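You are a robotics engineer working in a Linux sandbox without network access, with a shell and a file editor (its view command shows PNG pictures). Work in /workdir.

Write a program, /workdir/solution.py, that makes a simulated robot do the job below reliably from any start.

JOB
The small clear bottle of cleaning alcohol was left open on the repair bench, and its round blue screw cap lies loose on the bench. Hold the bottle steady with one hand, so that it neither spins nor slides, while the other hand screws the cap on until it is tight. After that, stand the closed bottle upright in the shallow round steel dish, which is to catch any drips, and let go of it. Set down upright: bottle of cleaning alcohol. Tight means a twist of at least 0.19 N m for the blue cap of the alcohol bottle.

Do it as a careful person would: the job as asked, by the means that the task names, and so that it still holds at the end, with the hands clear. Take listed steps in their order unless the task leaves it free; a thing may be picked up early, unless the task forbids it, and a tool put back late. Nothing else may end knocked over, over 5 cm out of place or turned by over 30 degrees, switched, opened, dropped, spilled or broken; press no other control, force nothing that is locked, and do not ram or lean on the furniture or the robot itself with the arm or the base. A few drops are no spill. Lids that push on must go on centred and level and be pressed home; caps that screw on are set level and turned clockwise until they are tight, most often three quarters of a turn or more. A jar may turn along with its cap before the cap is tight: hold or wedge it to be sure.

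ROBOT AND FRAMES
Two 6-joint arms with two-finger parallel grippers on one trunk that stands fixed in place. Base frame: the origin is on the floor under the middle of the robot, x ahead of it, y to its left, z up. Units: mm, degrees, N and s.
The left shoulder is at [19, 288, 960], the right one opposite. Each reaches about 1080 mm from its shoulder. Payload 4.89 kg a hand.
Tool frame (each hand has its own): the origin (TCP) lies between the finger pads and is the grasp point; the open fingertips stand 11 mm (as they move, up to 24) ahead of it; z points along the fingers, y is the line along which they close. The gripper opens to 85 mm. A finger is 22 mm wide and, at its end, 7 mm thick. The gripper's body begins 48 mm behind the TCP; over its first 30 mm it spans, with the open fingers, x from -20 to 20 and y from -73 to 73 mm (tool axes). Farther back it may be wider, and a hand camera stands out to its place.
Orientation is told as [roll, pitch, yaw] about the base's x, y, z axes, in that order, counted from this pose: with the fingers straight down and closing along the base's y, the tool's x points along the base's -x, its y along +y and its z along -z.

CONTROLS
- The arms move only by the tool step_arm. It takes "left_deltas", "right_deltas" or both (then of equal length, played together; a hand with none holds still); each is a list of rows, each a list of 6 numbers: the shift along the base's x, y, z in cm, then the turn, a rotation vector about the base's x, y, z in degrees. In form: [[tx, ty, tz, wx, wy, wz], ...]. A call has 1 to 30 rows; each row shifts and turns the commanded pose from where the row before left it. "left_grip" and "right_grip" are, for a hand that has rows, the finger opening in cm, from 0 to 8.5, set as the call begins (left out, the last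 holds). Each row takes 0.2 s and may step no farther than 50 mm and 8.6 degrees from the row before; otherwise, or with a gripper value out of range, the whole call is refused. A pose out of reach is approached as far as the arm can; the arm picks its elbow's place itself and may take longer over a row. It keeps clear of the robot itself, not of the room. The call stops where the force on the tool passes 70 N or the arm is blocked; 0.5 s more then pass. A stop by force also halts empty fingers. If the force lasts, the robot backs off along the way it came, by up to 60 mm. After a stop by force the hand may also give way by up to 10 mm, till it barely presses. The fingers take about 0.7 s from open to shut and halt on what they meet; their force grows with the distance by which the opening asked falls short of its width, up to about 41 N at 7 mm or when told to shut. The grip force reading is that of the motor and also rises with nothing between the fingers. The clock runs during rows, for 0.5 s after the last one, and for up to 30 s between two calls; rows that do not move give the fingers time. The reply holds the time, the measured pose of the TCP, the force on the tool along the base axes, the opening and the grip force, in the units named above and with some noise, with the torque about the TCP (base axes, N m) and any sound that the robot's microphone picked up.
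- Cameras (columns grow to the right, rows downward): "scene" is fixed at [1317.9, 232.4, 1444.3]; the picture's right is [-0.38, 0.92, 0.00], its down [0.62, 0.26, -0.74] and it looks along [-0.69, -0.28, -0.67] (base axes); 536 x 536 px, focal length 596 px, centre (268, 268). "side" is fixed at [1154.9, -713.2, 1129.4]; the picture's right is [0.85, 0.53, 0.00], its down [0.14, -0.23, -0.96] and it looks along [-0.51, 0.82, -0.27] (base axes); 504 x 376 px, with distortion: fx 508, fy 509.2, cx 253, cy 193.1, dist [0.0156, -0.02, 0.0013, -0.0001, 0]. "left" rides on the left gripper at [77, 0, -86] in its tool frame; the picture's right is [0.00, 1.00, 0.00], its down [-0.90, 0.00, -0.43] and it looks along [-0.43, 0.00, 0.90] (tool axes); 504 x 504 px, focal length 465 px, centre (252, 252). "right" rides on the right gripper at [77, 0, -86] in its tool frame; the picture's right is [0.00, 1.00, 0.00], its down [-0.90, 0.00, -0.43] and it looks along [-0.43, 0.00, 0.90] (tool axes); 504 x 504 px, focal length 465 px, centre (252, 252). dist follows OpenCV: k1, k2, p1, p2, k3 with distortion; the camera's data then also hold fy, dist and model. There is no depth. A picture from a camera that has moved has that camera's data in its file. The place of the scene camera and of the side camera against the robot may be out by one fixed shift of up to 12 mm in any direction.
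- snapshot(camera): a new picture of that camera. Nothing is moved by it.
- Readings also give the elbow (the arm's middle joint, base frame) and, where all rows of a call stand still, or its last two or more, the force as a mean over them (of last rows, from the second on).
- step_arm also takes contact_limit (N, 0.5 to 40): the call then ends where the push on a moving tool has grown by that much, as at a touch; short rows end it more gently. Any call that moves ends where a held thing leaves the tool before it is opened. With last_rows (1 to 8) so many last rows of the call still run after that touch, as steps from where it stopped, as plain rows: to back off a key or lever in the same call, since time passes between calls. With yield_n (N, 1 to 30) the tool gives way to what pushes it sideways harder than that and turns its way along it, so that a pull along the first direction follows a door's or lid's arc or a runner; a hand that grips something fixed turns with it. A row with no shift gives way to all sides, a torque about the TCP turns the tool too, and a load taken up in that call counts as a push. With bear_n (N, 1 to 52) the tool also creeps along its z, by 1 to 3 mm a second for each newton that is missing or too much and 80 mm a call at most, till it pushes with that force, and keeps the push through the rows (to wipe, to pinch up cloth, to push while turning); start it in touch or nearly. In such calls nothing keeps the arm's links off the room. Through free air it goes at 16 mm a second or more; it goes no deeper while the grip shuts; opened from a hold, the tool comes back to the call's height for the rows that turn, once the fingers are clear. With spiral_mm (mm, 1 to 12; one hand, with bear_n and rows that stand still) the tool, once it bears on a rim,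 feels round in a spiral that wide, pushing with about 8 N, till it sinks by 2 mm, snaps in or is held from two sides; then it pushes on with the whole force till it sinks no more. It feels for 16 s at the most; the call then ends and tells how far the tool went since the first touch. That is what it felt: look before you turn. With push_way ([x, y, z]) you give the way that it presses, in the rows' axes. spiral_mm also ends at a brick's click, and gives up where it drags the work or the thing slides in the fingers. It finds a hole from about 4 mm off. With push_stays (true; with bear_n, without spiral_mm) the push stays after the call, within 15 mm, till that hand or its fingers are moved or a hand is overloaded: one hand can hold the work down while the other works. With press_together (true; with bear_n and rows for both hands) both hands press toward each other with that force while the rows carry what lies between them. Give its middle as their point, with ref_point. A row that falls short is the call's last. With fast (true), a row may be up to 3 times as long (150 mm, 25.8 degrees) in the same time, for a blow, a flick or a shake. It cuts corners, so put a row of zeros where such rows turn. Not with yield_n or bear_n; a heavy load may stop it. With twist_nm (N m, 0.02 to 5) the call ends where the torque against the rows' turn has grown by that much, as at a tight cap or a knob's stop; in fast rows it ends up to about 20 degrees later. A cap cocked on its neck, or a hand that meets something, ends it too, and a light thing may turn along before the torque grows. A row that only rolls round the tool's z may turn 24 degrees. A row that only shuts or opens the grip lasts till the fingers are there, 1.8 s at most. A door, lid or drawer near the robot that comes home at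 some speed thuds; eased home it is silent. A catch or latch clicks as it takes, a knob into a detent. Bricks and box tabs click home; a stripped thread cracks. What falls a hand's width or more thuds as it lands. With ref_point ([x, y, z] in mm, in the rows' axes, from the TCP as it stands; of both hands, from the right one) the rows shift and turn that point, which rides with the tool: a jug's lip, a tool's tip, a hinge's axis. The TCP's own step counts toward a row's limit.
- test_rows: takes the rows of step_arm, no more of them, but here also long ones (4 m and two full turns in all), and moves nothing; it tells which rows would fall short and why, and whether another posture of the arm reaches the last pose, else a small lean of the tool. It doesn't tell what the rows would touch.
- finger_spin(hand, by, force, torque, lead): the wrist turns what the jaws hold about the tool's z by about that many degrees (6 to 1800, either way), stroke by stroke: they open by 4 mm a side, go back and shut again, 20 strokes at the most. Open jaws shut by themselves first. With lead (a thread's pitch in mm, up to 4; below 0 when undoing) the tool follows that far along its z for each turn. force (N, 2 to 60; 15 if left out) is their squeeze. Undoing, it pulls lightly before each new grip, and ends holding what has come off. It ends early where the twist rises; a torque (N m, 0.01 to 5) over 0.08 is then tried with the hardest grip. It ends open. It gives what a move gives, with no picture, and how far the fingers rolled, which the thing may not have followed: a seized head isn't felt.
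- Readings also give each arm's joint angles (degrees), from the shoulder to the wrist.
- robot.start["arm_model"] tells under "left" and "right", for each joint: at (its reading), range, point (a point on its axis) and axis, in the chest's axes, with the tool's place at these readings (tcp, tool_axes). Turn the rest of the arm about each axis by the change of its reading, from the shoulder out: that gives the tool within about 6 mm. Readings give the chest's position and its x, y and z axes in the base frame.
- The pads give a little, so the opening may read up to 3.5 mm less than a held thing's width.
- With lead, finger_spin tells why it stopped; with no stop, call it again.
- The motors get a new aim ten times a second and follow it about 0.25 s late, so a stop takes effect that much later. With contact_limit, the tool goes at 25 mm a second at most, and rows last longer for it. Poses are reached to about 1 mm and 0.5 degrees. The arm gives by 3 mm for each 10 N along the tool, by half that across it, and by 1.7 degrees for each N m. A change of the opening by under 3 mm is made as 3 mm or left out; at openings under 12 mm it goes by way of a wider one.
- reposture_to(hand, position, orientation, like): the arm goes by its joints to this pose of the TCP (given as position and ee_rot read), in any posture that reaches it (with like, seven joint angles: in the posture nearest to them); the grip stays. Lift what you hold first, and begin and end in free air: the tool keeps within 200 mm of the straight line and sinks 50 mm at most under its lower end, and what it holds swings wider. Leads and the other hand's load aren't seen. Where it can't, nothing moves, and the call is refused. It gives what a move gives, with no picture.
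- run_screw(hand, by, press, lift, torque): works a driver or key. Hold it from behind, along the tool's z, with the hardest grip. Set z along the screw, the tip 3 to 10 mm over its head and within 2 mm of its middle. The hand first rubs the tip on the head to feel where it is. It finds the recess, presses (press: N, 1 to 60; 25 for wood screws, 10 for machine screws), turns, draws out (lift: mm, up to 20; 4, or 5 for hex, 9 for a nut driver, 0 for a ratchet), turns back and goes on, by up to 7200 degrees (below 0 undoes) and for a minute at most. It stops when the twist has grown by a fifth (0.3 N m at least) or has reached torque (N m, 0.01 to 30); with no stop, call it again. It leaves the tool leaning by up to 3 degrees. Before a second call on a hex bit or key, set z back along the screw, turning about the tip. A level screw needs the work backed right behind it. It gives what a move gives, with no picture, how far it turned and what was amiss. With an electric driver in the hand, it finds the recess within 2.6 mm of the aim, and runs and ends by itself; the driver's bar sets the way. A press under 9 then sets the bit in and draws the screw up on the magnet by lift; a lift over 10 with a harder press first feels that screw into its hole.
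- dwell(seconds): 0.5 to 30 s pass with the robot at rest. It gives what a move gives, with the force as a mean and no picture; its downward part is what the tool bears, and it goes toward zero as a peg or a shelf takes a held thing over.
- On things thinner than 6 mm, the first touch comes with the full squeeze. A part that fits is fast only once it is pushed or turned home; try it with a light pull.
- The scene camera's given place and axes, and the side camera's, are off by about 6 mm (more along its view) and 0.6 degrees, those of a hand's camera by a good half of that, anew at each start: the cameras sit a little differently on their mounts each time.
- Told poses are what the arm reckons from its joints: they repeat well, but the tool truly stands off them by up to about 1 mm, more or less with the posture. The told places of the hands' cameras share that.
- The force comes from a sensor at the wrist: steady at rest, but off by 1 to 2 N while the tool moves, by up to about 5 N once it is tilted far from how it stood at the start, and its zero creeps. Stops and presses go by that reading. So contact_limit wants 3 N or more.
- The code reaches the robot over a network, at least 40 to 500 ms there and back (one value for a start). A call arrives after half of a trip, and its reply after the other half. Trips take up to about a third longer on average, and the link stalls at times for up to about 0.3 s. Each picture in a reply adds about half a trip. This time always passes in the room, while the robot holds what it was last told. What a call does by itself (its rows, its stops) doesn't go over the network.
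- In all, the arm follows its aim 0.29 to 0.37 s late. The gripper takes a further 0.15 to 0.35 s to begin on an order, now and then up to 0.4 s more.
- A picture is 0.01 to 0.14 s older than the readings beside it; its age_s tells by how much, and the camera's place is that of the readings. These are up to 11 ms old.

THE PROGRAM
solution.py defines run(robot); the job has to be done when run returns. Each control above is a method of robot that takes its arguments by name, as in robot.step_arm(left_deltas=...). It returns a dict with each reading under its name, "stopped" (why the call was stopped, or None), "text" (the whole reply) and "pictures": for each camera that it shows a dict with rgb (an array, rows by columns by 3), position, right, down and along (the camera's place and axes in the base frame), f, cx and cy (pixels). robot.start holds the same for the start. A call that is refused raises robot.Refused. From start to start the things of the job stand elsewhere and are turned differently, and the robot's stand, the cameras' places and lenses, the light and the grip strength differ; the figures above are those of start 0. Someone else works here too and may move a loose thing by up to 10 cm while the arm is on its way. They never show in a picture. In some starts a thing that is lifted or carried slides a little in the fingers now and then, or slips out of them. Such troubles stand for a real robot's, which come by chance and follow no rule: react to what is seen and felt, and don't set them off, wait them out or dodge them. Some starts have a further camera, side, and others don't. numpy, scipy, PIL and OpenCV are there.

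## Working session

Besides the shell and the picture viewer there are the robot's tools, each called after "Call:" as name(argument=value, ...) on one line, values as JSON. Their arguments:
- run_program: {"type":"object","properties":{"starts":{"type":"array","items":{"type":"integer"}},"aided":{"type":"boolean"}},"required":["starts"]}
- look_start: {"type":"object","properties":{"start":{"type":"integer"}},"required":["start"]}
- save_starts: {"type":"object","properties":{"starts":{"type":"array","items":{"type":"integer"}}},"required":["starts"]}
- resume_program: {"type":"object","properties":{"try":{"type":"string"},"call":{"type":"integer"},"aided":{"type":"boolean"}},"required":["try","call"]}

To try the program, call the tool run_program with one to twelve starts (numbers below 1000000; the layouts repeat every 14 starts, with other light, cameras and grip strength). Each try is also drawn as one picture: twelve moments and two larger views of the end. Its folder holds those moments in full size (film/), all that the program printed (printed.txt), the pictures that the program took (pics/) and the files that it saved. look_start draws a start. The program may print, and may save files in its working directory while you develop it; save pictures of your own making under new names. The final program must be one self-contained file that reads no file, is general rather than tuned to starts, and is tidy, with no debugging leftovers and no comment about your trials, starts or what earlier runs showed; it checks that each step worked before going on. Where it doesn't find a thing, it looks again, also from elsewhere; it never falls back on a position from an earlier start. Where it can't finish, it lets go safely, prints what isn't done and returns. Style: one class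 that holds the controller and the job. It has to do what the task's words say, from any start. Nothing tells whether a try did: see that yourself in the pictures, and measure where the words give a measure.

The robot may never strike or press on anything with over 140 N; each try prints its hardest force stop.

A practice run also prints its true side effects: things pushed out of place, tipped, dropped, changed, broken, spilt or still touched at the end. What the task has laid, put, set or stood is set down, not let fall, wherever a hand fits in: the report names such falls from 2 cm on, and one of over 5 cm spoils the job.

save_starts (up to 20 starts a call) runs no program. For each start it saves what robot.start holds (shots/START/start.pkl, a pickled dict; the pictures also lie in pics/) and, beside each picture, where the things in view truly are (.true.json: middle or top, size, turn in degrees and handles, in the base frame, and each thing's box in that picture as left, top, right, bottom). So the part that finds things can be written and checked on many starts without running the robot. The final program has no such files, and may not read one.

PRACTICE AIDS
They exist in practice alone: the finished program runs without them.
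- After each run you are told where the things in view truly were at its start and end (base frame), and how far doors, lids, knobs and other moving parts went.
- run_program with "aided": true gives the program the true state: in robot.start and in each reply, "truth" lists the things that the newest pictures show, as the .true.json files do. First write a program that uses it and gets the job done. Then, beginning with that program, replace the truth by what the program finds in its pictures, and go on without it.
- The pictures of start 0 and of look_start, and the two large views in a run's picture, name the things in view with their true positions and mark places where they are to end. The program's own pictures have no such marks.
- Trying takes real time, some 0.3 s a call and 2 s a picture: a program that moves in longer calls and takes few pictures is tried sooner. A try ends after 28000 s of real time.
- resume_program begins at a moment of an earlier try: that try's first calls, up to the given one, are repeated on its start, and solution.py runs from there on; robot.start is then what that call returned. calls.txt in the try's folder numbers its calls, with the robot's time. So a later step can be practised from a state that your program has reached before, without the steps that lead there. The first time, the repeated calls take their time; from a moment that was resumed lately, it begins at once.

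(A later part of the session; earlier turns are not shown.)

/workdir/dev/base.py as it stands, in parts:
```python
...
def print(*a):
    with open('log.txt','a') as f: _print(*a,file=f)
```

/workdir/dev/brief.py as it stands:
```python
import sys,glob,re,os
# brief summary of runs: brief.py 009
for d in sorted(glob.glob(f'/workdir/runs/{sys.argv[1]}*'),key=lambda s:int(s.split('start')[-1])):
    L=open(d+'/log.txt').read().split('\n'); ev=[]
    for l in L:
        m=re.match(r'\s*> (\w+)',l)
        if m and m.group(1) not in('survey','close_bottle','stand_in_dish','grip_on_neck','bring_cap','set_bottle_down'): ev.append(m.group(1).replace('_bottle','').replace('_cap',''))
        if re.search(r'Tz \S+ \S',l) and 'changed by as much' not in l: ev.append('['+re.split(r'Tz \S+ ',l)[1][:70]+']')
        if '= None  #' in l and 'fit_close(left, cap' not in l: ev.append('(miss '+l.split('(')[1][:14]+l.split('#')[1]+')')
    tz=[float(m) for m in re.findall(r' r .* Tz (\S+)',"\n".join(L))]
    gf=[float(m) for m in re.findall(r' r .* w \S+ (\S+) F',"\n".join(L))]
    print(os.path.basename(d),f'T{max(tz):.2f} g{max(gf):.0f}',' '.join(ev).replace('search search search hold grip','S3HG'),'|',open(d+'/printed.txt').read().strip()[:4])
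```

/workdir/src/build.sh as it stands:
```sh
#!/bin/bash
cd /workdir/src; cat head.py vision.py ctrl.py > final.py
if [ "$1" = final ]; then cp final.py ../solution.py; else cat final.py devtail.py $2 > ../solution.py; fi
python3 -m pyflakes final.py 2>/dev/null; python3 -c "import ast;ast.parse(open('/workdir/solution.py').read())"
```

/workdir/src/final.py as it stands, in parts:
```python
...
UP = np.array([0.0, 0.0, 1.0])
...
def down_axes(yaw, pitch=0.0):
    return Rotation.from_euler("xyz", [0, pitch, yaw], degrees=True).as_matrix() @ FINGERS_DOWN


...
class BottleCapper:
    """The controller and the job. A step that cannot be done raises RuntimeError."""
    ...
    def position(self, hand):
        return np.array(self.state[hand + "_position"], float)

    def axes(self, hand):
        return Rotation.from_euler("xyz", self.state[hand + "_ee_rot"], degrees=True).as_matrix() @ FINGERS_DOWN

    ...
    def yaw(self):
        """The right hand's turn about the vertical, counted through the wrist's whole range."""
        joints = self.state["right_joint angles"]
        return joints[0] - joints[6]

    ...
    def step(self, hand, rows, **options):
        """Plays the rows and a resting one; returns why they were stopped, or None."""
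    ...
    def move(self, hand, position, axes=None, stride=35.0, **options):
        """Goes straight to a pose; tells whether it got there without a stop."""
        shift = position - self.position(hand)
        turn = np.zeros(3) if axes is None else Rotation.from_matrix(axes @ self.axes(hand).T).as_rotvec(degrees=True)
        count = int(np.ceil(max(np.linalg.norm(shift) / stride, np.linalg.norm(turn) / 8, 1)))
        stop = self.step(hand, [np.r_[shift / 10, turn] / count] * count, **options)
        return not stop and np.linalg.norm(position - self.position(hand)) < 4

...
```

Call:
run_program(starts=[1001,2346,5013,10008,20477,31415,77777,123456,250003,500009,765432,999983])

```text
start 1001: the program ran to its end; ended at 120 s after 86 calls; force stops 0; side effects: none; picture: runs/024_start1001/film.png
truly, at the start (base frame, mm): bottle of cleaning alcohol middle [740.0, 139.0, 810.0], turned 120.0 degrees; steel screw dish middle [979.0, 94.0, 772.0], turned 69.0 degrees; white cotton wipe middle [644.0, -143.0, 760.0], its own corners [[608.0, -104.0, 760.0], [609.0, -175.0, 760.0], [679.0, -182.0, 760.0], [678.0, -111.0, 760.0]], 100% lying open; white diffuser plate middle [935.0, 474.0, 761.0], turned 0.0 degrees; blue cap of the alcohol bottle middle [670.0, 39.0, 766.0], turned -90.0 degrees; brown power board middle [810.0, -61.0, 773.0], turned -82.0 degrees
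truly, at the end (base frame, mm): bottle of cleaning alcohol middle [978.0, 93.0, 814.0], turned 126.0 degrees; steel screw dish middle [979.0, 94.0, 772.0], turned 69.0 degrees; blue cap of the alcohol bottle middle [978.0, 93.0, 860.0], turned 60.0 degrees; brown power board middle [810.0, -61.0, 773.0], turned -82.0 degrees; glass rinsing cup middle [980.0, -61.0, 785.0], turned -90.0 degrees; brown capacitor middle [1164.0, 50.0, 853.0], turned 0.0 degrees; brown capacitor middle [1172.0, 22.0, 853.0], turned 0.0 degrees; small drawer marked LENSES middle [1188.0, -90.0, 911.0], slid to 0.0 (shut 0.0, open 110.0); small drawer marked CAPS 400V middle [1188.0, 22.0, 855.0], slid to 0.0 (shut 0.0, open 110.0); small drawer marked SCREWS middle [1188.0, 22.0, 799.0], slid to 0.0 (shut 0.0, open 110.0); small drawer marked FUSES middle [1188.0, 22.0, 911.0], slid to 0.0 (shut 0.0, open 110.0); white diffuser plate middle [935.0, 474.0, 761.0], turned 0.0 degrees; white cotton wipe middle [644.0, -143.0, 760.0], its own corners [[608.0, -104.0, 760.0], [609.0, -175.0, 760.0], [679.0, -182.0, 760.0], [678.0, -111.0, 760.0]], 100% lying open; small drawer marked SPACERS middle [1188.0, -90.0, 855.0], slid to 0.0 (shut 0.0, open 110.0); small parts cabinet middle [1195.0, -90.0, 884.0], turned -90.0 degrees; small drawer marked CLIPS middle [1188.0, -90.0, 799.0], slid to 0.0 (shut 0.0, open 110.0)
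truly, parts that move: small drawer marked CAPS 400V slides from 0 (shut) to 110 (open) mm: 0 at the start, 0 to 0 on the way, 0 at the end; small drawer marked CLIPS slides from 0 (shut) to 110 (open) mm: 0 at the start, 0 to 0 on the way, 0 at the end; small drawer marked SCREWS slides from 0 (shut) to 110 (open) mm: 0 at the start, 0 to 0 on the way, 0 at the end; small drawer marked CAPS 35V slides from 0 (shut) to 110 (open) mm: 0 at the start, 0 to 0 on the way, 0 at the end; small drawer marked FUSES slides from 0 (shut) to 110 (open) mm: 0 at the start, 0 to 0 on the way, 0 at the end; small drawer marked SPACERS slides from 0 (shut) to 110 (open) mm: 0 at the start, 0 to 0 on the way, 0 at the end; small drawer marked DUDS slides from 0 (shut) to 110 (open) mm: 0 at the start, 0 to 0 on the way, 0 at the end; small drawer marked LENSES slides from 0 (shut) to 110 (open) mm: 0 at the start, 0 to 0 on the way, 0 at the end
Done: the cap is tight and the bottle stands in the dish.

start 2346: the program ran to its end; ended at 121 s after 82 calls; force stops 0; side effects: none; picture: runs/024_start2346/film.png
truly, at the start (base frame, mm): bottle of cleaning alcohol middle [718.0, 94.0, 810.0], turned -72.0 degrees; steel screw dish middle [836.0, 53.0, 772.0], turned 79.0 degrees; white cotton wipe middle [644.0, -243.0, 760.0], its own corners [[608.0, -204.0, 760.0], [609.0, -275.0, 760.0], [679.0, -282.0, 760.0], [678.0, -211.0, 760.0]], 100% lying open; blue cap of the alcohol bottle middle [670.0, -75.0, 766.0], turned -90.0 degrees; brown power board middle [810.0, -175.0, 773.0], turned -82.0 degrees; white diffuser plate middle [935.0, 360.0, 761.0], turned 0.0 degrees
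truly, at the end (base frame, mm): bottle of cleaning alcohol middle [834.0, 52.0, 814.0], turned -71.0 degrees; steel screw dish middle [836.0, 53.0, 772.0], turned 79.0 degrees; blue cap of the alcohol bottle middle [834.0, 52.0, 860.0], turned 12.0 degrees; brown power board middle [810.0, -175.0, 773.0], turned -82.0 degrees; white cotton wipe middle [644.0, -243.0, 760.0], its own corners [[608.0, -204.0, 760.0], [609.0, -275.0, 760.0], [679.0, -282.0, 760.0], [678.0, -211.0, 760.0]], 100% lying open; white diffuser plate middle [935.0, 360.0, 761.0], turned 0.0 degrees; glass rinsing cup middle [980.0, -175.0, 785.0], turned -90.0 degrees
truly, parts that move: top drawer of the chest slides from 0 (shut) to 380 (open) mm: 0 at the start, 0 to 0 on the way, 0 at the end; small drawer marked CAPS 400V slides from 0 (shut) to 110 (open) mm: 0 at the start, 0 to 0 on the way, 0 at the end; small drawer marked SCREWS slides from 0 (shut) to 110 (open) mm: 0 at the start, 0 to 0 on the way, 0 at the end; small drawer marked FUSES slides from 0 (shut) to 110 (open) mm: 0 at the start, 0 to 0 on the way, 0 at the end; small drawer marked SPACERS slides from 0 (shut) to 110 (open) mm: 0 at the start, 0 to 0 on the way, 0 at the end; small drawer marked CLIPS slides from 0 (shut) to 110 (open) mm: 0 at the start, 0 to 0 on the way, 0 at the end; small drawer marked LENSES slides from 0 (shut) to 110 (open) mm: 0 at the start, 0 to 0 on the way, 0 at the end; small drawer marked FEET slides from 0 (shut) to 110 (open) mm: 0 at the start, 0 to 0 on the way, 0 at the end
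Done: the cap is tight and the bottle stands in the dish.

start 5013: the program ran to its end; ended at 122 s after 83 calls; force stops 0; side effects: none; picture: runs/024_start5013/film.png
truly, at the start (base frame, mm): bottle of cleaning alcohol middle [723.0, -55.0, 810.0], turned 10.0 degrees; steel screw dish middle [957.0, -70.0, 772.0], turned 68.0 degrees; white cotton wipe middle [644.0, -243.0, 760.0], its own corners [[608.0, -204.0, 760.0], [609.0, -275.0, 760.0], [679.0, -282.0, 760.0], [678.0, -211.0, 760.0]], 100% lying open; blue cap of the alcohol bottle middle [670.0, -162.0, 766.0], turned -90.0 degrees; brown power board middle [810.0, -262.0, 773.0], turned -82.0 degrees; glass rinsing cup middle [980.0, -262.0, 785.0], turned -90.0 degrees
truly, at the end (base frame, mm): bottle of cleaning alcohol middle [955.0, -69.0, 814.0], turned 17.0 degrees; steel screw dish middle [957.0, -70.0, 772.0], turned 68.0 degrees; blue cap of the alcohol bottle middle [955.0, -69.0, 860.0], turned 49.0 degrees; brown power board middle [810.0, -262.0, 773.0], turned -82.0 degrees; glass rinsing cup middle [980.0, -262.0, 785.0], turned -90.0 degrees; white diffuser plate middle [935.0, 273.0, 761.0], turned 0.0 degrees; white cotton wipe middle [644.0, -243.0, 760.0], its own corners [[608.0, -204.0, 760.0], [609.0, -275.0, 760.0], [679.0, -282.0, 760.0], [678.0, -211.0, 760.0]], 100% lying open; brown capacitor middle [1172.0, -78.0, 853.0], turned 0.0 degrees; small drawer marked CAPS 400V middle [1188.0, -78.0, 855.0], slid to 0.0 (shut 0.0, open 110.0); small drawer marked SCREWS middle [1188.0, -78.0, 799.0], slid to 0.0 (shut 0.0, open 110.0); small drawer marked FUSES middle [1188.0, -78.0, 911.0], slid to 0.0 (shut 0.0, open 110.0); small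 drawer marked LENSES middle [1188.0, -190.0, 911.0], slid to 0.0 (shut 0.0, open 110.0); small drawer marked SPACERS middle [1188.0, -190.0, 855.0], slid to 0.0 (shut 0.0, open 110.0); small drawer marked DUDS middle [1188.0, -302.0, 855.0], slid to 0.0 (shut 0.0, open 110.0); small drawer marked CLIPS middle [1188.0, -190.0, 799.0], slid to 0.0 (shut 0.0, open 110.0); small parts cabinet middle [1195.0, -190.0, 884.0], turned -90.0 degrees
truly, parts that move: small drawer marked SPACERS slides from 0 (shut) to 110 (open) mm: 0 at the start, 0 to 0 on the way, 0 at the end; small drawer marked CLIPS slides from 0 (shut) to 110 (open) mm: 0 at the start, 0 to 0 on the way, 0 at the end; small drawer marked CAPS 35V slides from 0 (shut) to 110 (open) mm: 0 at the start, 0 to 0 on the way, 0 at the end; small drawer marked SCREWS slides from 0 (shut) to 110 (open) mm: 0 at the start, 0 to 0 on the way, 0 at the end; small drawer marked LENSES slides from 0 (shut) to 110 (open) mm: 0 at the start, 0 to 0 on the way, 0 at the end; small drawer marked FUSES slides from 0 (shut) to 110 (open) mm: 0 at the start, 0 to 0 on the way, 0 at the end; small drawer marked CAPS 400V slides from 0 (shut) to 110 (open) mm: 0 at the start, 0 to 0 on the way, 0 at the end; small drawer marked DUDS slides from 0 (shut) to 110 (open) mm: 0 at the start, 0 to 0 on the way, 0 at the end
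Done: the cap is tight and the bottle stands in the dish.

start 10008: the program ran to its end; ended at 143 s after 98 calls; force stops 0; side effects: none; picture: runs/024_start10008/film.png
truly, at the start (base frame, mm): bottle of cleaning alcohol middle [789.0, -8.0, 810.0], turned -48.0 degrees; steel screw dish middle [950.0, -48.0, 772.0], turned 73.0 degrees; white cotton wipe middle [694.0, -243.0, 760.0], its own corners [[658.0, -204.0, 760.0], [659.0, -275.0, 760.0], [729.0, -282.0, 760.0], [728.0, -211.0, 760.0]], 100% lying open; blue cap of the alcohol bottle middle [765.0, -130.0, 766.0], turned -90.0 degrees
truly, at the end (base frame, mm): bottle of cleaning alcohol middle [950.0, -44.0, 814.0], turned -53.0 degrees; steel screw dish middle [950.0, -48.0, 772.0], turned 73.0 degrees; blue cap of the alcohol bottle middle [950.0, -44.0, 860.0], turned 0.0 degrees; brown power board middle [905.0, -230.0, 773.0], turned -82.0 degrees; white cotton wipe middle [694.0, -243.0, 760.0], its own corners [[658.0, -204.0, 760.0], [659.0, -275.0, 760.0], [729.0, -282.0, 760.0], [728.0, -211.0, 760.0]], 100% lying open; glass rinsing cup middle [1075.0, -230.0, 785.0], turned -90.0 degrees; white diffuser plate middle [1030.0, 305.0, 761.0], turned 0.0 degrees; brown capacitor middle [1214.0, -50.0, 853.0], turned 0.0 degrees; brown capacitor middle [1222.0, -78.0, 853.0], turned 0.0 degrees; small drawer marked FEET middle [1238.0, -190.0, 967.0], slid to 0.0 (shut 0.0, open 110.0); small drawer marked CAPS 400V middle [1238.0, -78.0, 855.0], slid to 0.0 (shut 0.0, open 110.0); small drawer marked SALVAGE middle [1238.0, -302.0, 967.0], slid to 0.0 (shut 0.0, open 110.0); small drawer marked SCREWS middle [1238.0, -78.0, 799.0], slid to 0.0 (shut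 0.0, open 110.0); small drawer marked FUSES middle [1238.0, -78.0, 911.0], slid to 0.0 (shut 0.0, open 110.0); small drawer marked LENSES middle [1238.0, -190.0, 911.0], slid to 0.0 (shut 0.0, open 110.0); small drawer marked RESISTORS middle [1238.0, -78.0, 967.0], slid to 0.0 (shut 0.0, open 110.0)
truly, parts that move: small drawer marked FEET slides from 0 (shut) to 110 (open) mm: 0 at the start, 0 to 0 on the way, 0 at the end; small drawer marked SALVAGE slides from 0 (shut) to 110 (open) mm: 0 at the start, 0 to 0 on the way, 0 at the end; small drawer marked LENSES slides from 0 (shut) to 110 (open) mm: 0 at the start, 0 to 0 on the way, 0 at the end; small drawer marked RESISTORS slides from 0 (shut) to 110 (open) mm: 0 at the start, 0 to 0 on the way, 0 at the end; small drawer marked CELLS slides from 0 (shut) to 110 (open) mm: 0 at the start, 0 to 0 on the way, 0 at the end; small drawer marked FUSES slides from 0 (shut) to 110 (open) mm: 0 at the start, 0 to 0 on the way, 0 at the end; small drawer marked SPACERS slides from 0 (shut) to 110 (open) mm: 0 at the start, 0 to 0 on the way, 0 at the end; small drawer marked DUDS slides from 0 (shut) to 110 (open) mm: 0 at the start, 0 to 0 on the way, 0 at the end
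Done: the cap is tight and the bottle stands in the dish.

start 20477: the program ran to its end; ended at 121 s after 82 calls; force stops 0; side effects: none; picture: runs/024_start20477/film.png
truly, at the start (base frame, mm): bottle of cleaning alcohol middle [786.0, 71.0, 810.0], turned -22.0 degrees; steel screw dish middle [1026.0, 181.0, 772.0], turned -97.0 degrees; white cotton wipe middle [694.0, -143.0, 760.0], its own corners [[658.0, -104.0, 760.0], [659.0, -175.0, 760.0], [729.0, -182.0, 760.0], [728.0, -111.0, 760.0]], 100% lying open; blue cap of the alcohol bottle middle [720.0, 29.0, 766.0], turned -90.0 degrees
truly, at the end (base frame, mm): bottle of cleaning alcohol middle [1029.0, 183.0, 814.0], turned 38.0 degrees; steel screw dish middle [1026.0, 181.0, 772.0], turned -97.0 degrees; blue cap of the alcohol bottle middle [1029.0, 183.0, 860.0], turned 124.0 degrees; white diffuser plate middle [985.0, 464.0, 761.0], turned 0.0 degrees; brown power board middle [860.0, -71.0, 773.0], turned -82.0 degrees; glass rinsing cup middle [1030.0, -71.0, 785.0], turned -90.0 degrees; white cotton wipe middle [694.0, -143.0, 760.0], its own corners [[658.0, -104.0, 760.0], [659.0, -175.0, 760.0], [729.0, -182.0, 760.0], [728.0, -111.0, 760.0]], 100% lying open; small drawer marked CAPS 400V middle [1238.0, 22.0, 855.0], slid to 0.0 (shut 0.0, open 110.0); small drawer marked SCREWS middle [1238.0, 22.0, 799.0], slid to 0.0 (shut 0.0, open 110.0); small drawer marked FUSES middle [1238.0, 22.0, 911.0], slid to 0.0 (shut 0.0, open 110.0); small drawer marked RESISTORS middle [1238.0, 22.0, 967.0], slid to 0.0 (shut 0.0, open 110.0); small drawer marked FEET middle [1238.0, -90.0, 967.0], slid to 0.0 (shut 0.0, open 110.0); small drawer marked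 LENSES middle [1238.0, -90.0, 911.0], slid to 0.0 (shut 0.0, open 110.0); small drawer marked SPACERS middle [1238.0, -90.0, 855.0], slid to 0.0 (shut 0.0, open 110.0)
truly, parts that move: small drawer marked RESISTORS slides from 0 (shut) to 110 (open) mm: 0 at the start, 0 to 0 on the way, 0 at the end; small drawer marked FEET slides from 0 (shut) to 110 (open) mm: 0 at the start, 0 to 0 on the way, 0 at the end; small drawer marked FUSES slides from 0 (shut) to 110 (open) mm: 0 at the start, 0 to 0 on the way, 0 at the end; small drawer marked LENSES slides from 0 (shut) to 110 (open) mm: 0 at the start, 0 to 0 on the way, 0 at the end; small drawer marked CAPS 400V slides from 0 (shut) to 110 (open) mm: 0 at the start, 0 to 0 on the way, 0 at the end; small drawer marked SPACERS slides from 0 (shut) to 110 (open) mm: 0 at the start, 0 to 0 on the way, 0 at the end; small drawer marked SCREWS slides from 0 (shut) to 110 (open) mm: 0 at the start, 0 to 0 on the way, 0 at the end; small drawer marked CLIPS slides from 0 (shut) to 110 (open) mm: 0 at the start, 0 to 0 on the way, 0 at the end
Done: the cap is tight and the bottle stands in the dish.

start 31415: the program ran to its end; ended at 111 s after 79 calls; force stops 0; side effects: none; picture: runs/024_start31415/film.png
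truly, at the start (base frame, mm): bottle of cleaning alcohol middle [675.0, 24.0, 810.0], turned 25.0 degrees; steel screw dish middle [869.0, 48.0, 772.0], turned 68.0 degrees; white cotton wipe middle [644.0, -193.0, 760.0], its own corners [[608.0, -154.0, 760.0], [609.0, -225.0, 760.0], [679.0, -232.0, 760.0], [678.0, -161.0, 760.0]], 100% lying open; blue cap of the alcohol bottle middle [646.0, -80.0, 766.0], turned -90.0 degrees; brown power board middle [786.0, -180.0, 773.0], turned -82.0 degrees; white diffuser plate middle [911.0, 355.0, 761.0], turned 0.0 degrees; glass rinsing cup middle [956.0, -180.0, 785.0], turned -90.0 degrees
truly, at the end (base frame, mm): bottle of cleaning alcohol middle [867.0, 49.0, 814.0], turned 30.0 degrees; steel screw dish middle [869.0, 48.0, 772.0], turned 68.0 degrees; blue cap of the alcohol bottle middle [867.0, 49.0, 860.0], turned 37.0 degrees; brown power board middle [786.0, -180.0, 773.0], turned -82.0 degrees; white diffuser plate middle [911.0, 355.0, 761.0], turned 0.0 degrees; white cotton wipe middle [644.0, -193.0, 760.0], its own corners [[608.0, -154.0, 760.0], [609.0, -225.0, 760.0], [679.0, -232.0, 760.0], [678.0, -161.0, 760.0]], 100% lying open; glass rinsing cup middle [956.0, -180.0, 785.0], turned -90.0 degrees; small drawer marked FEET middle [1188.0, -140.0, 967.0], slid to 0.0 (shut 0.0, open 110.0); small drawer marked RESISTORS middle [1188.0, -28.0, 967.0], slid to 0.0 (shut 0.0, open 110.0)
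truly, parts that move: small drawer marked FEET slides from 0 (shut) to 110 (open) mm: 0 at the start, 0 to 0 on the way, 0 at the end; small drawer marked RESISTORS slides from 0 (shut) to 110 (open) mm: 0 at the start, 0 to 0 on the way, 0 at the end; small drawer marked CAPS 400V slides from 0 (shut) to 110 (open) mm: 0 at the start, 0 to 0 on the way, 0 at the end; small drawer marked SCREWS slides from 0 (shut) to 110 (open) mm: 0 at the start, 0 to 0 on the way, 0 at the end; small drawer marked FUSES slides from 0 (shut) to 110 (open) mm: 0 at the start, 0 to 0 on the way, 0 at the end; small drawer marked SPACERS slides from 0 (shut) to 110 (open) mm: 0 at the start, 0 to 0 on the way, 0 at the end; small drawer marked CLIPS slides from 0 (shut) to 110 (open) mm: 0 at the start, 0 to 0 on the way, 0 at the end; small drawer marked LENSES slides from 0 (shut) to 110 (open) mm: 0 at the start, 0 to 0 on the way, 0 at the end
Done: the cap is tight and the bottle stands in the dish.

start 77777: the program ran to its end; ended at 146 s after 84 calls; force stops 0; side effects: none; picture: runs/024_start77777/film.png
truly, at the start (base frame, mm): bottle of cleaning alcohol middle [740.0, 139.0, 810.0], turned 120.0 degrees; steel screw dish middle [979.0, 94.0, 772.0], turned 69.0 degrees; white cotton wipe middle [644.0, -143.0, 760.0], its own corners [[608.0, -104.0, 760.0], [609.0, -175.0, 760.0], [679.0, -182.0, 760.0], [678.0, -111.0, 760.0]], 100% lying open; brown power board middle [810.0, -61.0, 773.0], turned -82.0 degrees; blue cap of the alcohol bottle middle [670.0, 39.0, 766.0], turned -90.0 degrees; glass rinsing cup middle [980.0, -61.0, 785.0], turned -90.0 degrees
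truly, at the end (base frame, mm): bottle of cleaning alcohol middle [984.0, 94.0, 814.0], turned 123.0 degrees; steel screw dish middle [979.0, 94.0, 772.0], turned 69.0 degrees; blue cap of the alcohol bottle middle [984.0, 94.0, 860.0], turned 55.0 degrees; brown power board middle [810.0, -61.0, 773.0], turned -82.0 degrees; glass rinsing cup middle [980.0, -61.0, 785.0], turned -90.0 degrees; brown capacitor middle [1164.0, 50.0, 853.0], turned 0.0 degrees; small drawer marked FEET middle [1188.0, -90.0, 967.0], slid to 0.0 (shut 0.0, open 110.0); brown capacitor middle [1172.0, 22.0, 853.0], turned 0.0 degrees; small drawer marked RESISTORS middle [1188.0, 22.0, 967.0], slid to 0.0 (shut 0.0, open 110.0); small drawer marked LENSES middle [1188.0, -90.0, 911.0], slid to 0.0 (shut 0.0, open 110.0); small drawer marked CAPS 400V middle [1188.0, 22.0, 855.0], slid to 0.0 (shut 0.0, open 110.0); small drawer marked SCREWS middle [1188.0, 22.0, 799.0], slid to 0.0 (shut 0.0, open 110.0); small drawer marked FUSES middle [1188.0, 22.0, 911.0], slid to 0.0 (shut 0.0, open 110.0); white diffuser plate middle [935.0, 474.0, 761.0], turned 0.0 degrees; white cotton wipe middle [644.0, -143.0, 760.0], its own corners [[608.0, -104.0, 760.0], [609.0, -175.0, 760.0], [679.0, -182.0, 760.0], [678.0, -111.0, 760.0]], 100% lying open; small drawer marked SPACERS middle [1188.0, -90.0, 855.0], slid to 0.0 (shut 0.0, open 110.0)
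truly, parts that move: small drawer marked FEET slides from 0 (shut) to 110 (open) mm: 0 at the start, 0 to 0 on the way, 0 at the end; small drawer marked RESISTORS slides from 0 (shut) to 110 (open) mm: 0 at the start, 0 to 0 on the way, 0 at the end; small drawer marked LENSES slides from 0 (shut) to 110 (open) mm: 0 at the start, 0 to 0 on the way, 0 at the end; small drawer marked FUSES slides from 0 (shut) to 110 (open) mm: 0 at the start, 0 to 0 on the way, 0 at the end; small drawer marked SPACERS slides from 0 (shut) to 110 (open) mm: 0 at the start, 0 to 0 on the way, 0 at the end; small drawer marked CAPS 400V slides from 0 (shut) to 110 (open) mm: 0 at the start, 0 to 0 on the way, 0 at the end; small drawer marked DUDS slides from 0 (shut) to 110 (open) mm: 0 at the start, 0 to 0 on the way, 0 at the end; small drawer marked CLIPS slides from 0 (shut) to 110 (open) mm: 0 at the start, 0 to 0 on the way, 0 at the end
Done: the cap is tight and the bottle stands in the dish.

start 123456: the program ran to its end; ended at 121 s after 89 calls; force stops 0; side effects: none; picture: runs/024_start123456/film.png
truly, at the start (base frame, mm): bottle of cleaning alcohol middle [676.0, 75.0, 810.0], turned 59.0 degrees; steel screw dish middle [974.0, 104.0, 772.0], turned 68.0 degrees; white cotton wipe middle [594.0, -143.0, 760.0], its own corners [[558.0, -104.0, 760.0], [559.0, -175.0, 760.0], [629.0, -182.0, 760.0], [628.0, -111.0, 760.0]], 100% lying open; brown power board middle [728.0, -130.0, 773.0], turned -82.0 degrees; blue cap of the alcohol bottle middle [588.0, -30.0, 766.0], turned -90.0 degrees; white diffuser plate middle [853.0, 405.0, 761.0], turned 0.0 degrees; glass rinsing cup middle [898.0, -130.0, 785.0], turned -90.0 degrees
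truly, at the end (base frame, mm): bottle of cleaning alcohol middle [978.0, 107.0, 814.0], turned 69.0 degrees; steel screw dish middle [974.0, 104.0, 772.0], turned 68.0 degrees; blue cap of the alcohol bottle middle [978.0, 107.0, 860.0], turned 46.0 degrees; white diffuser plate middle [853.0, 405.0, 761.0], turned 0.0 degrees; glass rinsing cup middle [898.0, -130.0, 785.0], turned -90.0 degrees; small drawer marked FEET middle [1138.0, -90.0, 967.0], slid to 0.0 (shut 0.0, open 110.0); small drawer marked RESISTORS middle [1138.0, 22.0, 967.0], slid to 0.0 (shut 0.0, open 110.0); brown capacitor middle [1122.0, 22.0, 853.0], turned 0.0 degrees; small drawer marked LENSES middle [1138.0, -90.0, 911.0], slid to 0.0 (shut 0.0, open 110.0); intact glass fuse middle [1128.0, 22.0, 903.0], turned 0.0 degrees; small drawer marked CAPS 400V middle [1138.0, 22.0, 855.0], slid to 0.0 (shut 0.0, open 110.0); small drawer marked FUSES middle [1138.0, 22.0, 911.0], slid to 0.0 (shut 0.0, open 110.0); small drawer marked SCREWS middle [1138.0, 22.0, 799.0], slid to 0.0 (shut 0.0, open 110.0); brown power board middle [728.0, -130.0, 773.0], turned -82.0 degrees; small drawer marked SALVAGE middle [1138.0, -202.0, 967.0], slid to 0.0 (shut 0.0, open 110.0); small drawer marked SPACERS middle [1138.0, -90.0, 855.0], slid to 0.0 (shut 0.0, open 110.0)
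truly, parts that move: small drawer marked FEET slides from 0 (shut) to 110 (open) mm: 0 at the start, 0 to 0 on the way, 0 at the end; small drawer marked RESISTORS slides from 0 (shut) to 110 (open) mm: 0 at the start, 0 to 0 on the way, 0 at the end; small drawer marked LENSES slides from 0 (shut) to 110 (open) mm: 0 at the start, 0 to 0 on the way, 0 at the end; small drawer marked FUSES slides from 0 (shut) to 110 (open) mm: 0 at the start, 0 to 0 on the way, 0 at the end; small drawer marked SALVAGE slides from 0 (shut) to 110 (open) mm: 0 at the start, 0 to 0 on the way, 0 at the end; small drawer marked SPACERS slides from 0 (shut) to 110 (open) mm: 0 at the start, 0 to 0 on the way, 0 at the end; small drawer marked CELLS slides from 0 (shut) to 110 (open) mm: 0 at the start, 0 to 0 on the way, 0 at the end; small drawer marked CAPS 400V slides from 0 (shut) to 110 (open) mm: 0 at the start, 0 to 0 on the way, 0 at the end
Done: the cap is tight and the bottle stands in the dish.

start 250003: the program ran to its end; ended at 147 s after 108 calls; force stops 0; side effects: none; picture: runs/024_start250003/film.png
truly, at the start (base frame, mm): bottle of cleaning alcohol middle [688.0, 134.0, 810.0], turned -85.0 degrees; steel screw dish middle [875.0, 107.0, 772.0], turned 17.0 degrees; white cotton wipe middle [644.0, -143.0, 760.0], its own corners [[608.0, -104.0, 760.0], [609.0, -175.0, 760.0], [679.0, -182.0, 760.0], [678.0, -111.0, 760.0]], 100% lying open; blue cap of the alcohol bottle middle [670.0, 2.0, 766.0], turned -90.0 degrees; brown power board middle [810.0, -98.0, 773.0], turned -82.0 degrees; glass rinsing cup middle [980.0, -98.0, 785.0], turned -90.0 degrees
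truly, at the end (base frame, mm): bottle of cleaning alcohol middle [880.0, 113.0, 814.0], turned -79.0 degrees; steel screw dish middle [875.0, 107.0, 772.0], turned 17.0 degrees; blue cap of the alcohol bottle middle [880.0, 113.0, 860.0], turned 7.0 degrees; brown power board middle [810.0, -98.0, 773.0], turned -82.0 degrees; white cotton wipe middle [644.0, -143.0, 760.0], its own corners [[608.0, -104.0, 760.0], [609.0, -175.0, 760.0], [679.0, -182.0, 760.0], [678.0, -111.0, 760.0]], 100% lying open; glass rinsing cup middle [980.0, -98.0, 785.0], turned -90.0 degrees; white diffuser plate middle [935.0, 437.0, 761.0], turned 0.0 degrees; small drawer marked FEET middle [1188.0, -90.0, 967.0], slid to 0.0 (shut 0.0, open 110.0); small drawer marked RESISTORS middle [1188.0, 22.0, 967.0], slid to 0.0 (shut 0.0, open 110.0); small drawer marked LENSES middle [1188.0, -90.0, 911.0], slid to 0.0 (shut 0.0, open 110.0); small drawer marked FUSES middle [1188.0, 22.0, 911.0], slid to 0.0 (shut 0.0, open 110.0)
truly, parts that move: small drawer marked FEET slides from 0 (shut) to 110 (open) mm: 0 at the start, 0 to 0 on the way, 0 at the end; small drawer marked RESISTORS slides from 0 (shut) to 110 (open) mm: 0 at the start, 0 to 0 on the way, 0 at the end; small drawer marked LENSES slides from 0 (shut) to 110 (open) mm: 0 at the start, 0 to 0 on the way, 0 at the end; small drawer marked FUSES slides from 0 (shut) to 110 (open) mm: 0 at the start, 0 to 0 on the way, 0 at the end; small drawer marked CAPS 400V slides from 0 (shut) to 110 (open) mm: 0 at the start, 0 to 0 on the way, 0 at the end; small drawer marked SCREWS slides from 0 (shut) to 110 (open) mm: 0 at the start, 0 to 0 on the way, 0 at the end; small drawer marked SPACERS slides from 0 (shut) to 110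 (open) mm: 0 at the start, 0 to 0 on the way, 0 at the end; small drawer marked CLIPS slides from 0 (shut) to 110 (open) mm: 0 at the start, 0 to 0 on the way, 0 at the end
Done: the cap is tight and the bottle stands in the dish.

start 500009: the program ran to its end; ended at 122 s after 83 calls; force stops 0; side effects: none; picture: runs/024_start500009/film.png
truly, at the start (base frame, mm): bottle of cleaning alcohol middle [675.0, 24.0, 810.0], turned 25.0 degrees; steel screw dish middle [869.0, 48.0, 772.0], turned 68.0 degrees; white cotton wipe middle [644.0, -193.0, 760.0], its own corners [[608.0, -154.0, 760.0], [609.0, -225.0, 760.0], [679.0, -232.0, 760.0], [678.0, -161.0, 760.0]], 100% lying open; brown power board middle [786.0, -180.0, 773.0], turned -82.0 degrees; blue cap of the alcohol bottle middle [646.0, -80.0, 766.0], turned -90.0 degrees; glass rinsing cup middle [956.0, -180.0, 785.0], turned -90.0 degrees; white diffuser plate middle [911.0, 355.0, 761.0], turned 0.0 degrees
truly, at the end (base frame, mm): bottle of cleaning alcohol middle [871.0, 48.0, 814.0], turned 32.0 degrees; steel screw dish middle [869.0, 48.0, 772.0], turned 68.0 degrees; blue cap of the alcohol bottle middle [871.0, 48.0, 860.0], turned 44.0 degrees; brown power board middle [786.0, -180.0, 773.0], turned -82.0 degrees; white diffuser plate middle [911.0, 355.0, 761.0], turned 0.0 degrees; white cotton wipe middle [644.0, -193.0, 760.0], its own corners [[608.0, -154.0, 760.0], [609.0, -225.0, 760.0], [679.0, -232.0, 760.0], [678.0, -161.0, 760.0]], 100% lying open; glass rinsing cup middle [956.0, -180.0, 785.0], turned -90.0 degrees; small drawer marked RESISTORS middle [1188.0, -28.0, 967.0], slid to 0.0 (shut 0.0, open 110.0)
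truly, parts that move: small drawer marked RESISTORS slides from 0 (shut) to 110 (open) mm: 0 at the start, 0 to 0 on the way, 0 at the end; small drawer marked CAPS 400V slides from 0 (shut) to 110 (open) mm: 0 at the start, 0 to 0 on the way, 0 at the end; small drawer marked SCREWS slides from 0 (shut) to 110 (open) mm: 0 at the start, 0 to 0 on the way, 0 at the end; small drawer marked FUSES slides from 0 (shut) to 110 (open) mm: 0 at the start, 0 to 0 on the way, 0 at the end; small drawer marked SPACERS slides from 0 (shut) to 110 (open) mm: 0 at the start, 0 to 0 on the way, 0 at the end; small drawer marked CLIPS slides from 0 (shut) to 110 (open) mm: 0 at the start, 0 to 0 on the way, 0 at the end; small drawer marked DUDS slides from 0 (shut) to 110 (open) mm: 0 at the start, 0 to 0 on the way, 0 at the end; small drawer marked CAPS 35V slides from 0 (shut) to 110 (open) mm: 0 at the start, 0 to 0 on the way, 0 at the end
Done: the cap is tight and the bottle stands in the dish.

start 765432: the program ran to its end; ended at 139 s after 107 calls; force stops 0; side effects: none; picture: runs/024_start765432/film.png
truly, at the start (base frame, mm): bottle of cleaning alcohol middle [785.0, 50.0, 810.0], turned -160.0 degrees; steel screw dish middle [918.0, -51.0, 772.0], turned 32.0 degrees; white cotton wipe middle [644.0, -243.0, 760.0], its own corners [[608.0, -204.0, 760.0], [609.0, -275.0, 760.0], [679.0, -282.0, 760.0], [678.0, -211.0, 760.0]], 100% lying open; blue cap of the alcohol bottle middle [712.0, -130.0, 766.0], turned -90.0 degrees; brown power board middle [852.0, -230.0, 773.0], turned -82.0 degrees; white diffuser plate middle [977.0, 305.0, 761.0], turned 0.0 degrees
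truly, at the end (base frame, mm): bottle of cleaning alcohol middle [921.0, -53.0, 814.0], turned -157.0 degrees; steel screw dish middle [918.0, -51.0, 772.0], turned 32.0 degrees; blue cap of the alcohol bottle middle [921.0, -53.0, 860.0], turned 41.0 degrees; brown power board middle [852.0, -230.0, 773.0], turned -82.0 degrees; white cotton wipe middle [644.0, -243.0, 760.0], its own corners [[608.0, -204.0, 760.0], [609.0, -275.0, 760.0], [679.0, -282.0, 760.0], [678.0, -211.0, 760.0]], 100% lying open; glass rinsing cup middle [1022.0, -230.0, 785.0], turned -90.0 degrees; white diffuser plate middle [977.0, 305.0, 761.0], turned 0.0 degrees; brown capacitor middle [1164.0, -50.0, 853.0], turned 0.0 degrees; brown capacitor middle [1172.0, -78.0, 853.0], turned 0.0 degrees; small drawer marked FEET middle [1188.0, -190.0, 967.0], slid to 0.0 (shut 0.0, open 110.0); small drawer marked CAPS 400V middle [1188.0, -78.0, 855.0], slid to 0.0 (shut 0.0, open 110.0); small drawer marked SCREWS middle [1188.0, -78.0, 799.0], slid to 0.0 (shut 0.0, open 110.0); small drawer marked SALVAGE middle [1188.0, -302.0, 967.0], slid to 0.0 (shut 0.0, open 110.0); small drawer marked FUSES middle [1188.0, -78.0, 911.0], slid to 0.0 (shut 0.0, open 110.0); small drawer marked LENSES middle [1188.0, -190.0, 911.0], slid to 0.0 (shut 0.0, open 110.0); small drawer marked RESISTORS middle [1188.0, -78.0, 967.0], slid to 0.0 (shut 0.0, open 110.0)
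truly, parts that move: small drawer marked SCREWS slides from 0 (shut) to 110 (open) mm: 0 at the start, 0 to 0 on the way, 0 at the end; small drawer marked CAPS 400V slides from 0 (shut) to 110 (open) mm: 0 at the start, 0 to 0 on the way, 0 at the end; small drawer marked FUSES slides from 0 (shut) to 110 (open) mm: 0 at the start, 0 to 0 on the way, 0 at the end; small drawer marked RESISTORS slides from 0 (shut) to 110 (open) mm: 0 at the start, 0 to 0 on the way, 0 at the end; small drawer marked FEET slides from 0 (shut) to 110 (open) mm: 0 at the start, 0 to 0 on the way, 0 at the end; small drawer marked SALVAGE slides from 0 (shut) to 110 (open) mm: 0 at the start, 0 to 0 on the way, 0 at the end; small drawer marked LENSES slides from 0 (shut) to 110 (open) mm: 0 at the start, 0 to 0 on the way, 0 at the end; small drawer marked CELLS slides from 0 (shut) to 110 (open) mm: 0 at the start, 0 to 0 on the way, 0 at the end
Done: the cap is tight and the bottle stands in the dish.

start 999983: the program ran to its end; ended at 125 s after 80 calls; force stops 0; side effects: none; picture: runs/024_start999983/film.png
truly, at the start (base frame, mm): bottle of cleaning alcohol middle [688.0, 134.0, 810.0], turned -85.0 degrees; steel screw dish middle [875.0, 107.0, 772.0], turned 17.0 degrees; white cotton wipe middle [644.0, -143.0, 760.0], its own corners [[608.0, -104.0, 760.0], [609.0, -175.0, 760.0], [679.0, -182.0, 760.0], [678.0, -111.0, 760.0]], 100% lying open; blue cap of the alcohol bottle middle [670.0, 2.0, 766.0], turned -90.0 degrees; brown power board middle [810.0, -98.0, 773.0], turned -82.0 degrees; glass rinsing cup middle [980.0, -98.0, 785.0], turned -90.0 degrees
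truly, at the end (base frame, mm): bottle of cleaning alcohol middle [877.0, 109.0, 814.0], turned -81.0 degrees; steel screw dish middle [875.0, 107.0, 772.0], turned 17.0 degrees; blue cap of the alcohol bottle middle [877.0, 109.0, 860.0], turned 5.0 degrees; brown power board middle [810.0, -98.0, 773.0], turned -82.0 degrees; white cotton wipe middle [644.0, -143.0, 760.0], its own corners [[608.0, -104.0, 760.0], [609.0, -175.0, 760.0], [679.0, -182.0, 760.0], [678.0, -111.0, 760.0]], 100% lying open; glass rinsing cup middle [980.0, -98.0, 785.0], turned -90.0 degrees; white diffuser plate middle [935.0, 437.0, 761.0], turned 0.0 degrees; small drawer marked FUSES middle [1188.0, 22.0, 911.0], slid to 0.0 (shut 0.0, open 110.0)
truly, parts that move: small drawer marked FUSES slides from 0 (shut) to 110 (open) mm: 0 at the start, 0 to 0 on the way, 0 at the end; small drawer marked CAPS 400V slides from 0 (shut) to 110 (open) mm: 0 at the start, 0 to 0 on the way, 0 at the end; small drawer marked SCREWS slides from 0 (shut) to 110 (open) mm: 0 at the start, 0 to 0 on the way, 0 at the end; small drawer marked SPACERS slides from 0 (shut) to 110 (open) mm: 0 at the start, 0 to 0 on the way, 0 at the end; small drawer marked CLIPS slides from 0 (shut) to 110 (open) mm: 0 at the start, 0 to 0 on the way, 0 at the end; small drawer marked DUDS slides from 0 (shut) to 110 (open) mm: 0 at the start, 0 to 0 on the way, 0 at the end; small drawer marked CAPS 35V slides from 0 (shut) to 110 (open) mm: 0 at the start, 0 to 0 on the way, 0 at the end
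Done: the cap is tight and the bottle stands in the dish.
```

```bash
cd /workdir/dev; python3 brief.py 024; cat ../src/inj2.py; echo ------; cat ../src/inj4.py
```

```text
024_start1001 T0.35 g34 search S3HG pick search approach grip set screw search carry search | Done
024_start2346 T0.31 g31 search S3HG pick search approach grip set screw search carry search | Done
024_start5013 T0.33 g28 search S3HG pick search approach grip set screw search carry search | Done
024_start10008 T0.34 g25 search S3HG pick search approach grip set screw search carry [stopped in row 6 (left hand): the held thing left the tool; the comman] search hold grip search carry search | Done
024_start20477 T0.35 g26 search S3HG pick search approach grip set screw search carry (miss right, dish, [73  0.18 0.26 0.24 0.16) search | Done
024_start31415 T0.35 g42 search S3HG pick search approach grip set screw search carry search | Done
024_start77777 T0.35 g37 search (miss right, cap, No2 ) S3HG pick search approach grip set screw search carry search | Done
024_start123456 T0.35 g22 search (miss right, cap, No2 ) (miss left, cap, Non3  0.35 0.67 0.59 0.59 0.54 0.66) (miss side, cap) = N5 ) S3HG pick search approach grip set screw search carry search | Done
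024_start250003 T0.35 g24 search S3HG pick search approach grip set screw search carry [stopped in row 11 (left hand): the held thing left the tool; the comma] search hold grip search carry search | Done
024_start500009 T0.29 g20 search (miss right, cap, No2 ) S3HG pick search approach grip set screw search carry search | Done
024_start765432 T0.30 g22 search (miss right, cap, No2  0.60 0.64 0.62 0.61 0.49 0.64) S3HG pick search approach grip set screw search carry [stopped in row 5 (left hand): the held thing left the tool; the comman] search hold grip search carry search | Done
024_start999983 T0.37 g40 search (miss right, cap, No2 ) S3HG pick search approach grip set screw search carry search | Done


# ---- dev: drop tests while crossing the rim (own fingers opened a little, on the move) ----
def run(robot):
    j = BottleCapper(robot)
    j.survey(); j.hold_bottle(); j.close_bottle()
    _log('READY', j._n)
    mv = BottleCapper.move
    todo = [None]
    def move(self, hand, position, axes=None, stride=35.0, **o):
        if hand == 'left' and stride == 8.0 and todo[0] and level_distance(position, self.dish) < 12 and level_distance(position, self.position('left')) > 60:
            apart, todo[0] = todo[0], None
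            p = self.position('left'); d = level_distance(position, p)
            mv(self, hand, p + (position - p) * (d - apart) / d, axes, stride)
            self.grip('left', 51); 
            return mv(self, hand, position, axes, stride, left_grip=0.0) if False else (self.grip('left', 0), mv(self, hand, position, axes, stride))[1]
        return mv(self, hand, position, axes, stride, **o)
    BottleCapper.move = move
    for apart in [70, 64, 55, 38, 28, 21]:
        todo[0] = apart
        _log('TEST', apart)
        j.stand_in_dish()
        _log('RESULT', apart, j.bottle, j.dish)
        j.rise('left', 154); j.hold_bottle()
        h = j.heading(); j.move('left', j.position('left') + 35 * UP, stride=9)
        j.move('left', j.position('left') - 130 * direction(h), stride=12)
        j.touch_down('left', 50); j.bottle = np.r_[(j.position('left') + 4 * direction(h))[:2], j.bench]; j.regrip_bottle()
------


# ---- dev: the cap is let go once on its way over the bottle's shoulder ----
_bring = BottleCapper.bring_cap
_drops = [1]
def bring_cap(self):
    ok = _bring(self)
    if ok and _drops[0]:
        _drops[0] -= 1
        rng = np.random.default_rng(int(self.robot.start['right_position'][0] * 10 + self.robot.start['pictures']['scene']['position'][0] * 10))
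        off = rng.uniform(7, 34)
        _log('DROP', off)
        self.move('right', self.position('right') + off * direction(self.heading() - 90))
        self.grip('right', 40); self.grip('right', 0); self.call('dwell', seconds=1.0)
        return False
    return ok
BottleCapper.bring_cap = bring_cap
```

View /workdir/runs/024_start250003/film.png

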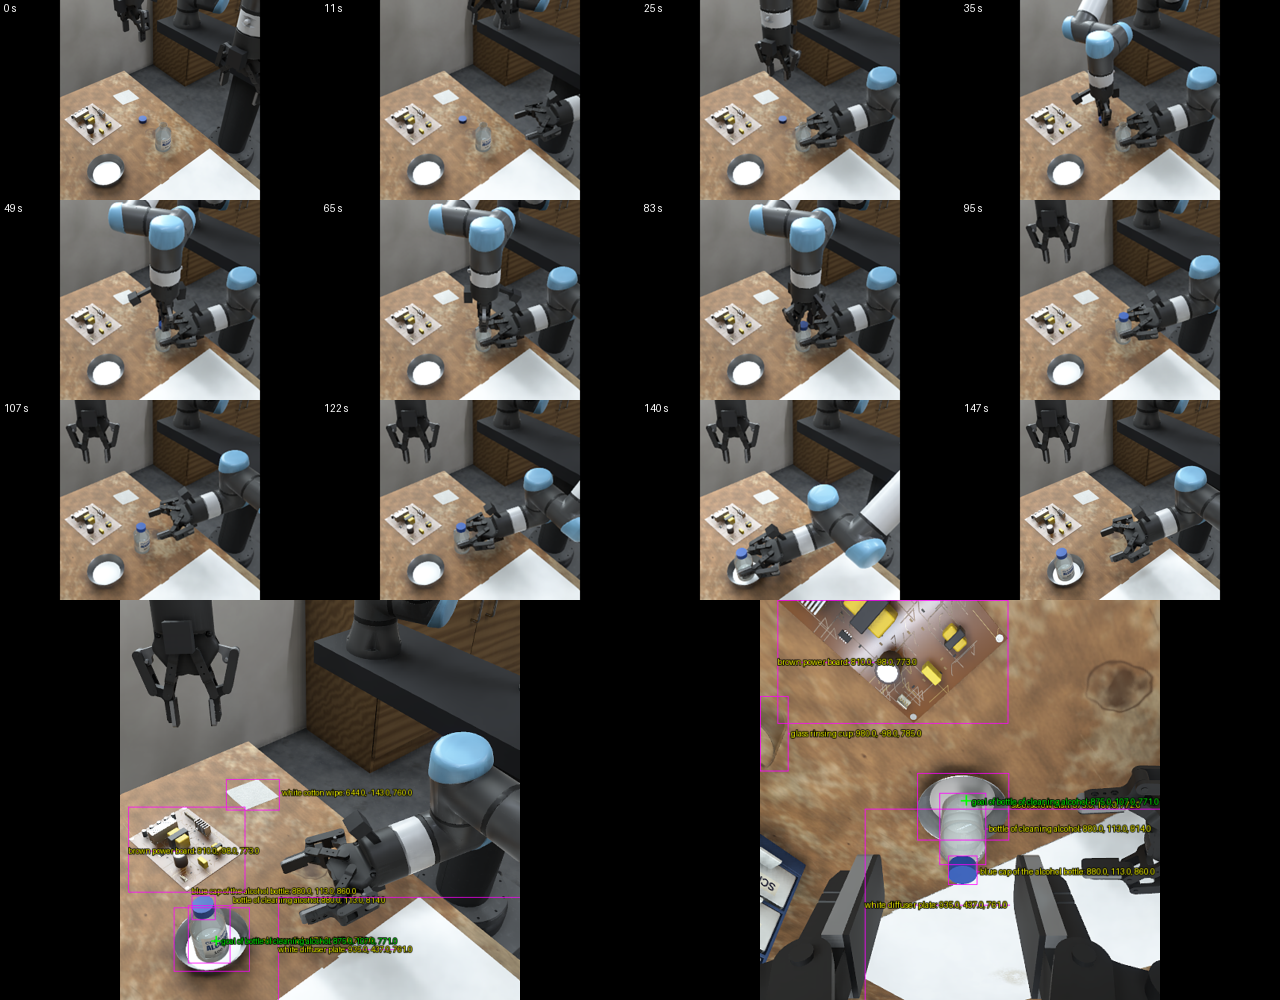

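```bash
cd /workdir/src; cat > inj8.py <<'E'


# ---- dev: are quick roll rows refused when the hand leans? ----
def run(robot):
    j = BottleCapper(robot)
    p = j.position('right')
    for pitch in (1, 2, 3, 5, 8, 15):
        j.move('right', p, down_axes(0, pitch))
        for name, axis in (('vertical', UP), ('tool', -j.axes('right')[:, 2])):
            try:
                j.step('right', [np.r_[0, 0, 0, 20 * axis], np.r_[0, 0, 0, -20 * axis]]); print(pitch, name, 'ok', j.yaw())
            except robot.Refused as e:
                print(pitch, name, 'refused', str(e)[:80])
E
./build.sh dev inj8.py
```

```text
(no output)
```

Call:
run_program(starts=[0], aided=true)

```text
start 0: the program ran to its end; ended at 23 s after 18 calls; force stops 0; side effects: none; picture: runs/025_start0/film.png
truly, at the start (base frame, mm): bottle of cleaning alcohol middle [828.0, -79.0, 810.0], turned 68.0 degrees; steel screw dish middle [992.0, 13.0, 772.0], turned 59.0 degrees; white cotton wipe middle [644.0, -243.0, 760.0], its own corners [[608.0, -204.0, 760.0], [609.0, -275.0, 760.0], [679.0, -282.0, 760.0], [678.0, -211.0, 760.0]], 100% lying open; blue cap of the alcohol bottle middle [760.0, -130.0, 766.0], turned -90.0 degrees
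truly, at the end (base frame, mm): bottle of cleaning alcohol middle [828.0, -79.0, 810.0], turned 68.0 degrees; steel screw dish middle [992.0, 13.0, 772.0], turned 59.0 degrees; white cotton wipe middle [644.0, -243.0, 760.0], its own corners [[608.0, -204.0, 760.0], [609.0, -275.0, 760.0], [679.0, -282.0, 760.0], [678.0, -211.0, 760.0]], 100% lying open; blue cap of the alcohol bottle middle [760.0, -130.0, 766.0], turned -90.0 degrees
1 vertical ok -0.09999999999999964
1 tool ok 0.09999999999999964
2 vertical ok 0.09999999999999964
2 tool ok 0.0
3 vertical ok -0.09999999999999964
3 tool ok -0.10000000000000053
5 vertical ok 0.0
5 tool ok 0.0
8 vertical ok 0.20000000000000018
8 tool ok 0.0
15 vertical refused row 1 steps farther than a row can; nothing moved
15 tool ok 0.2999999999999998
```

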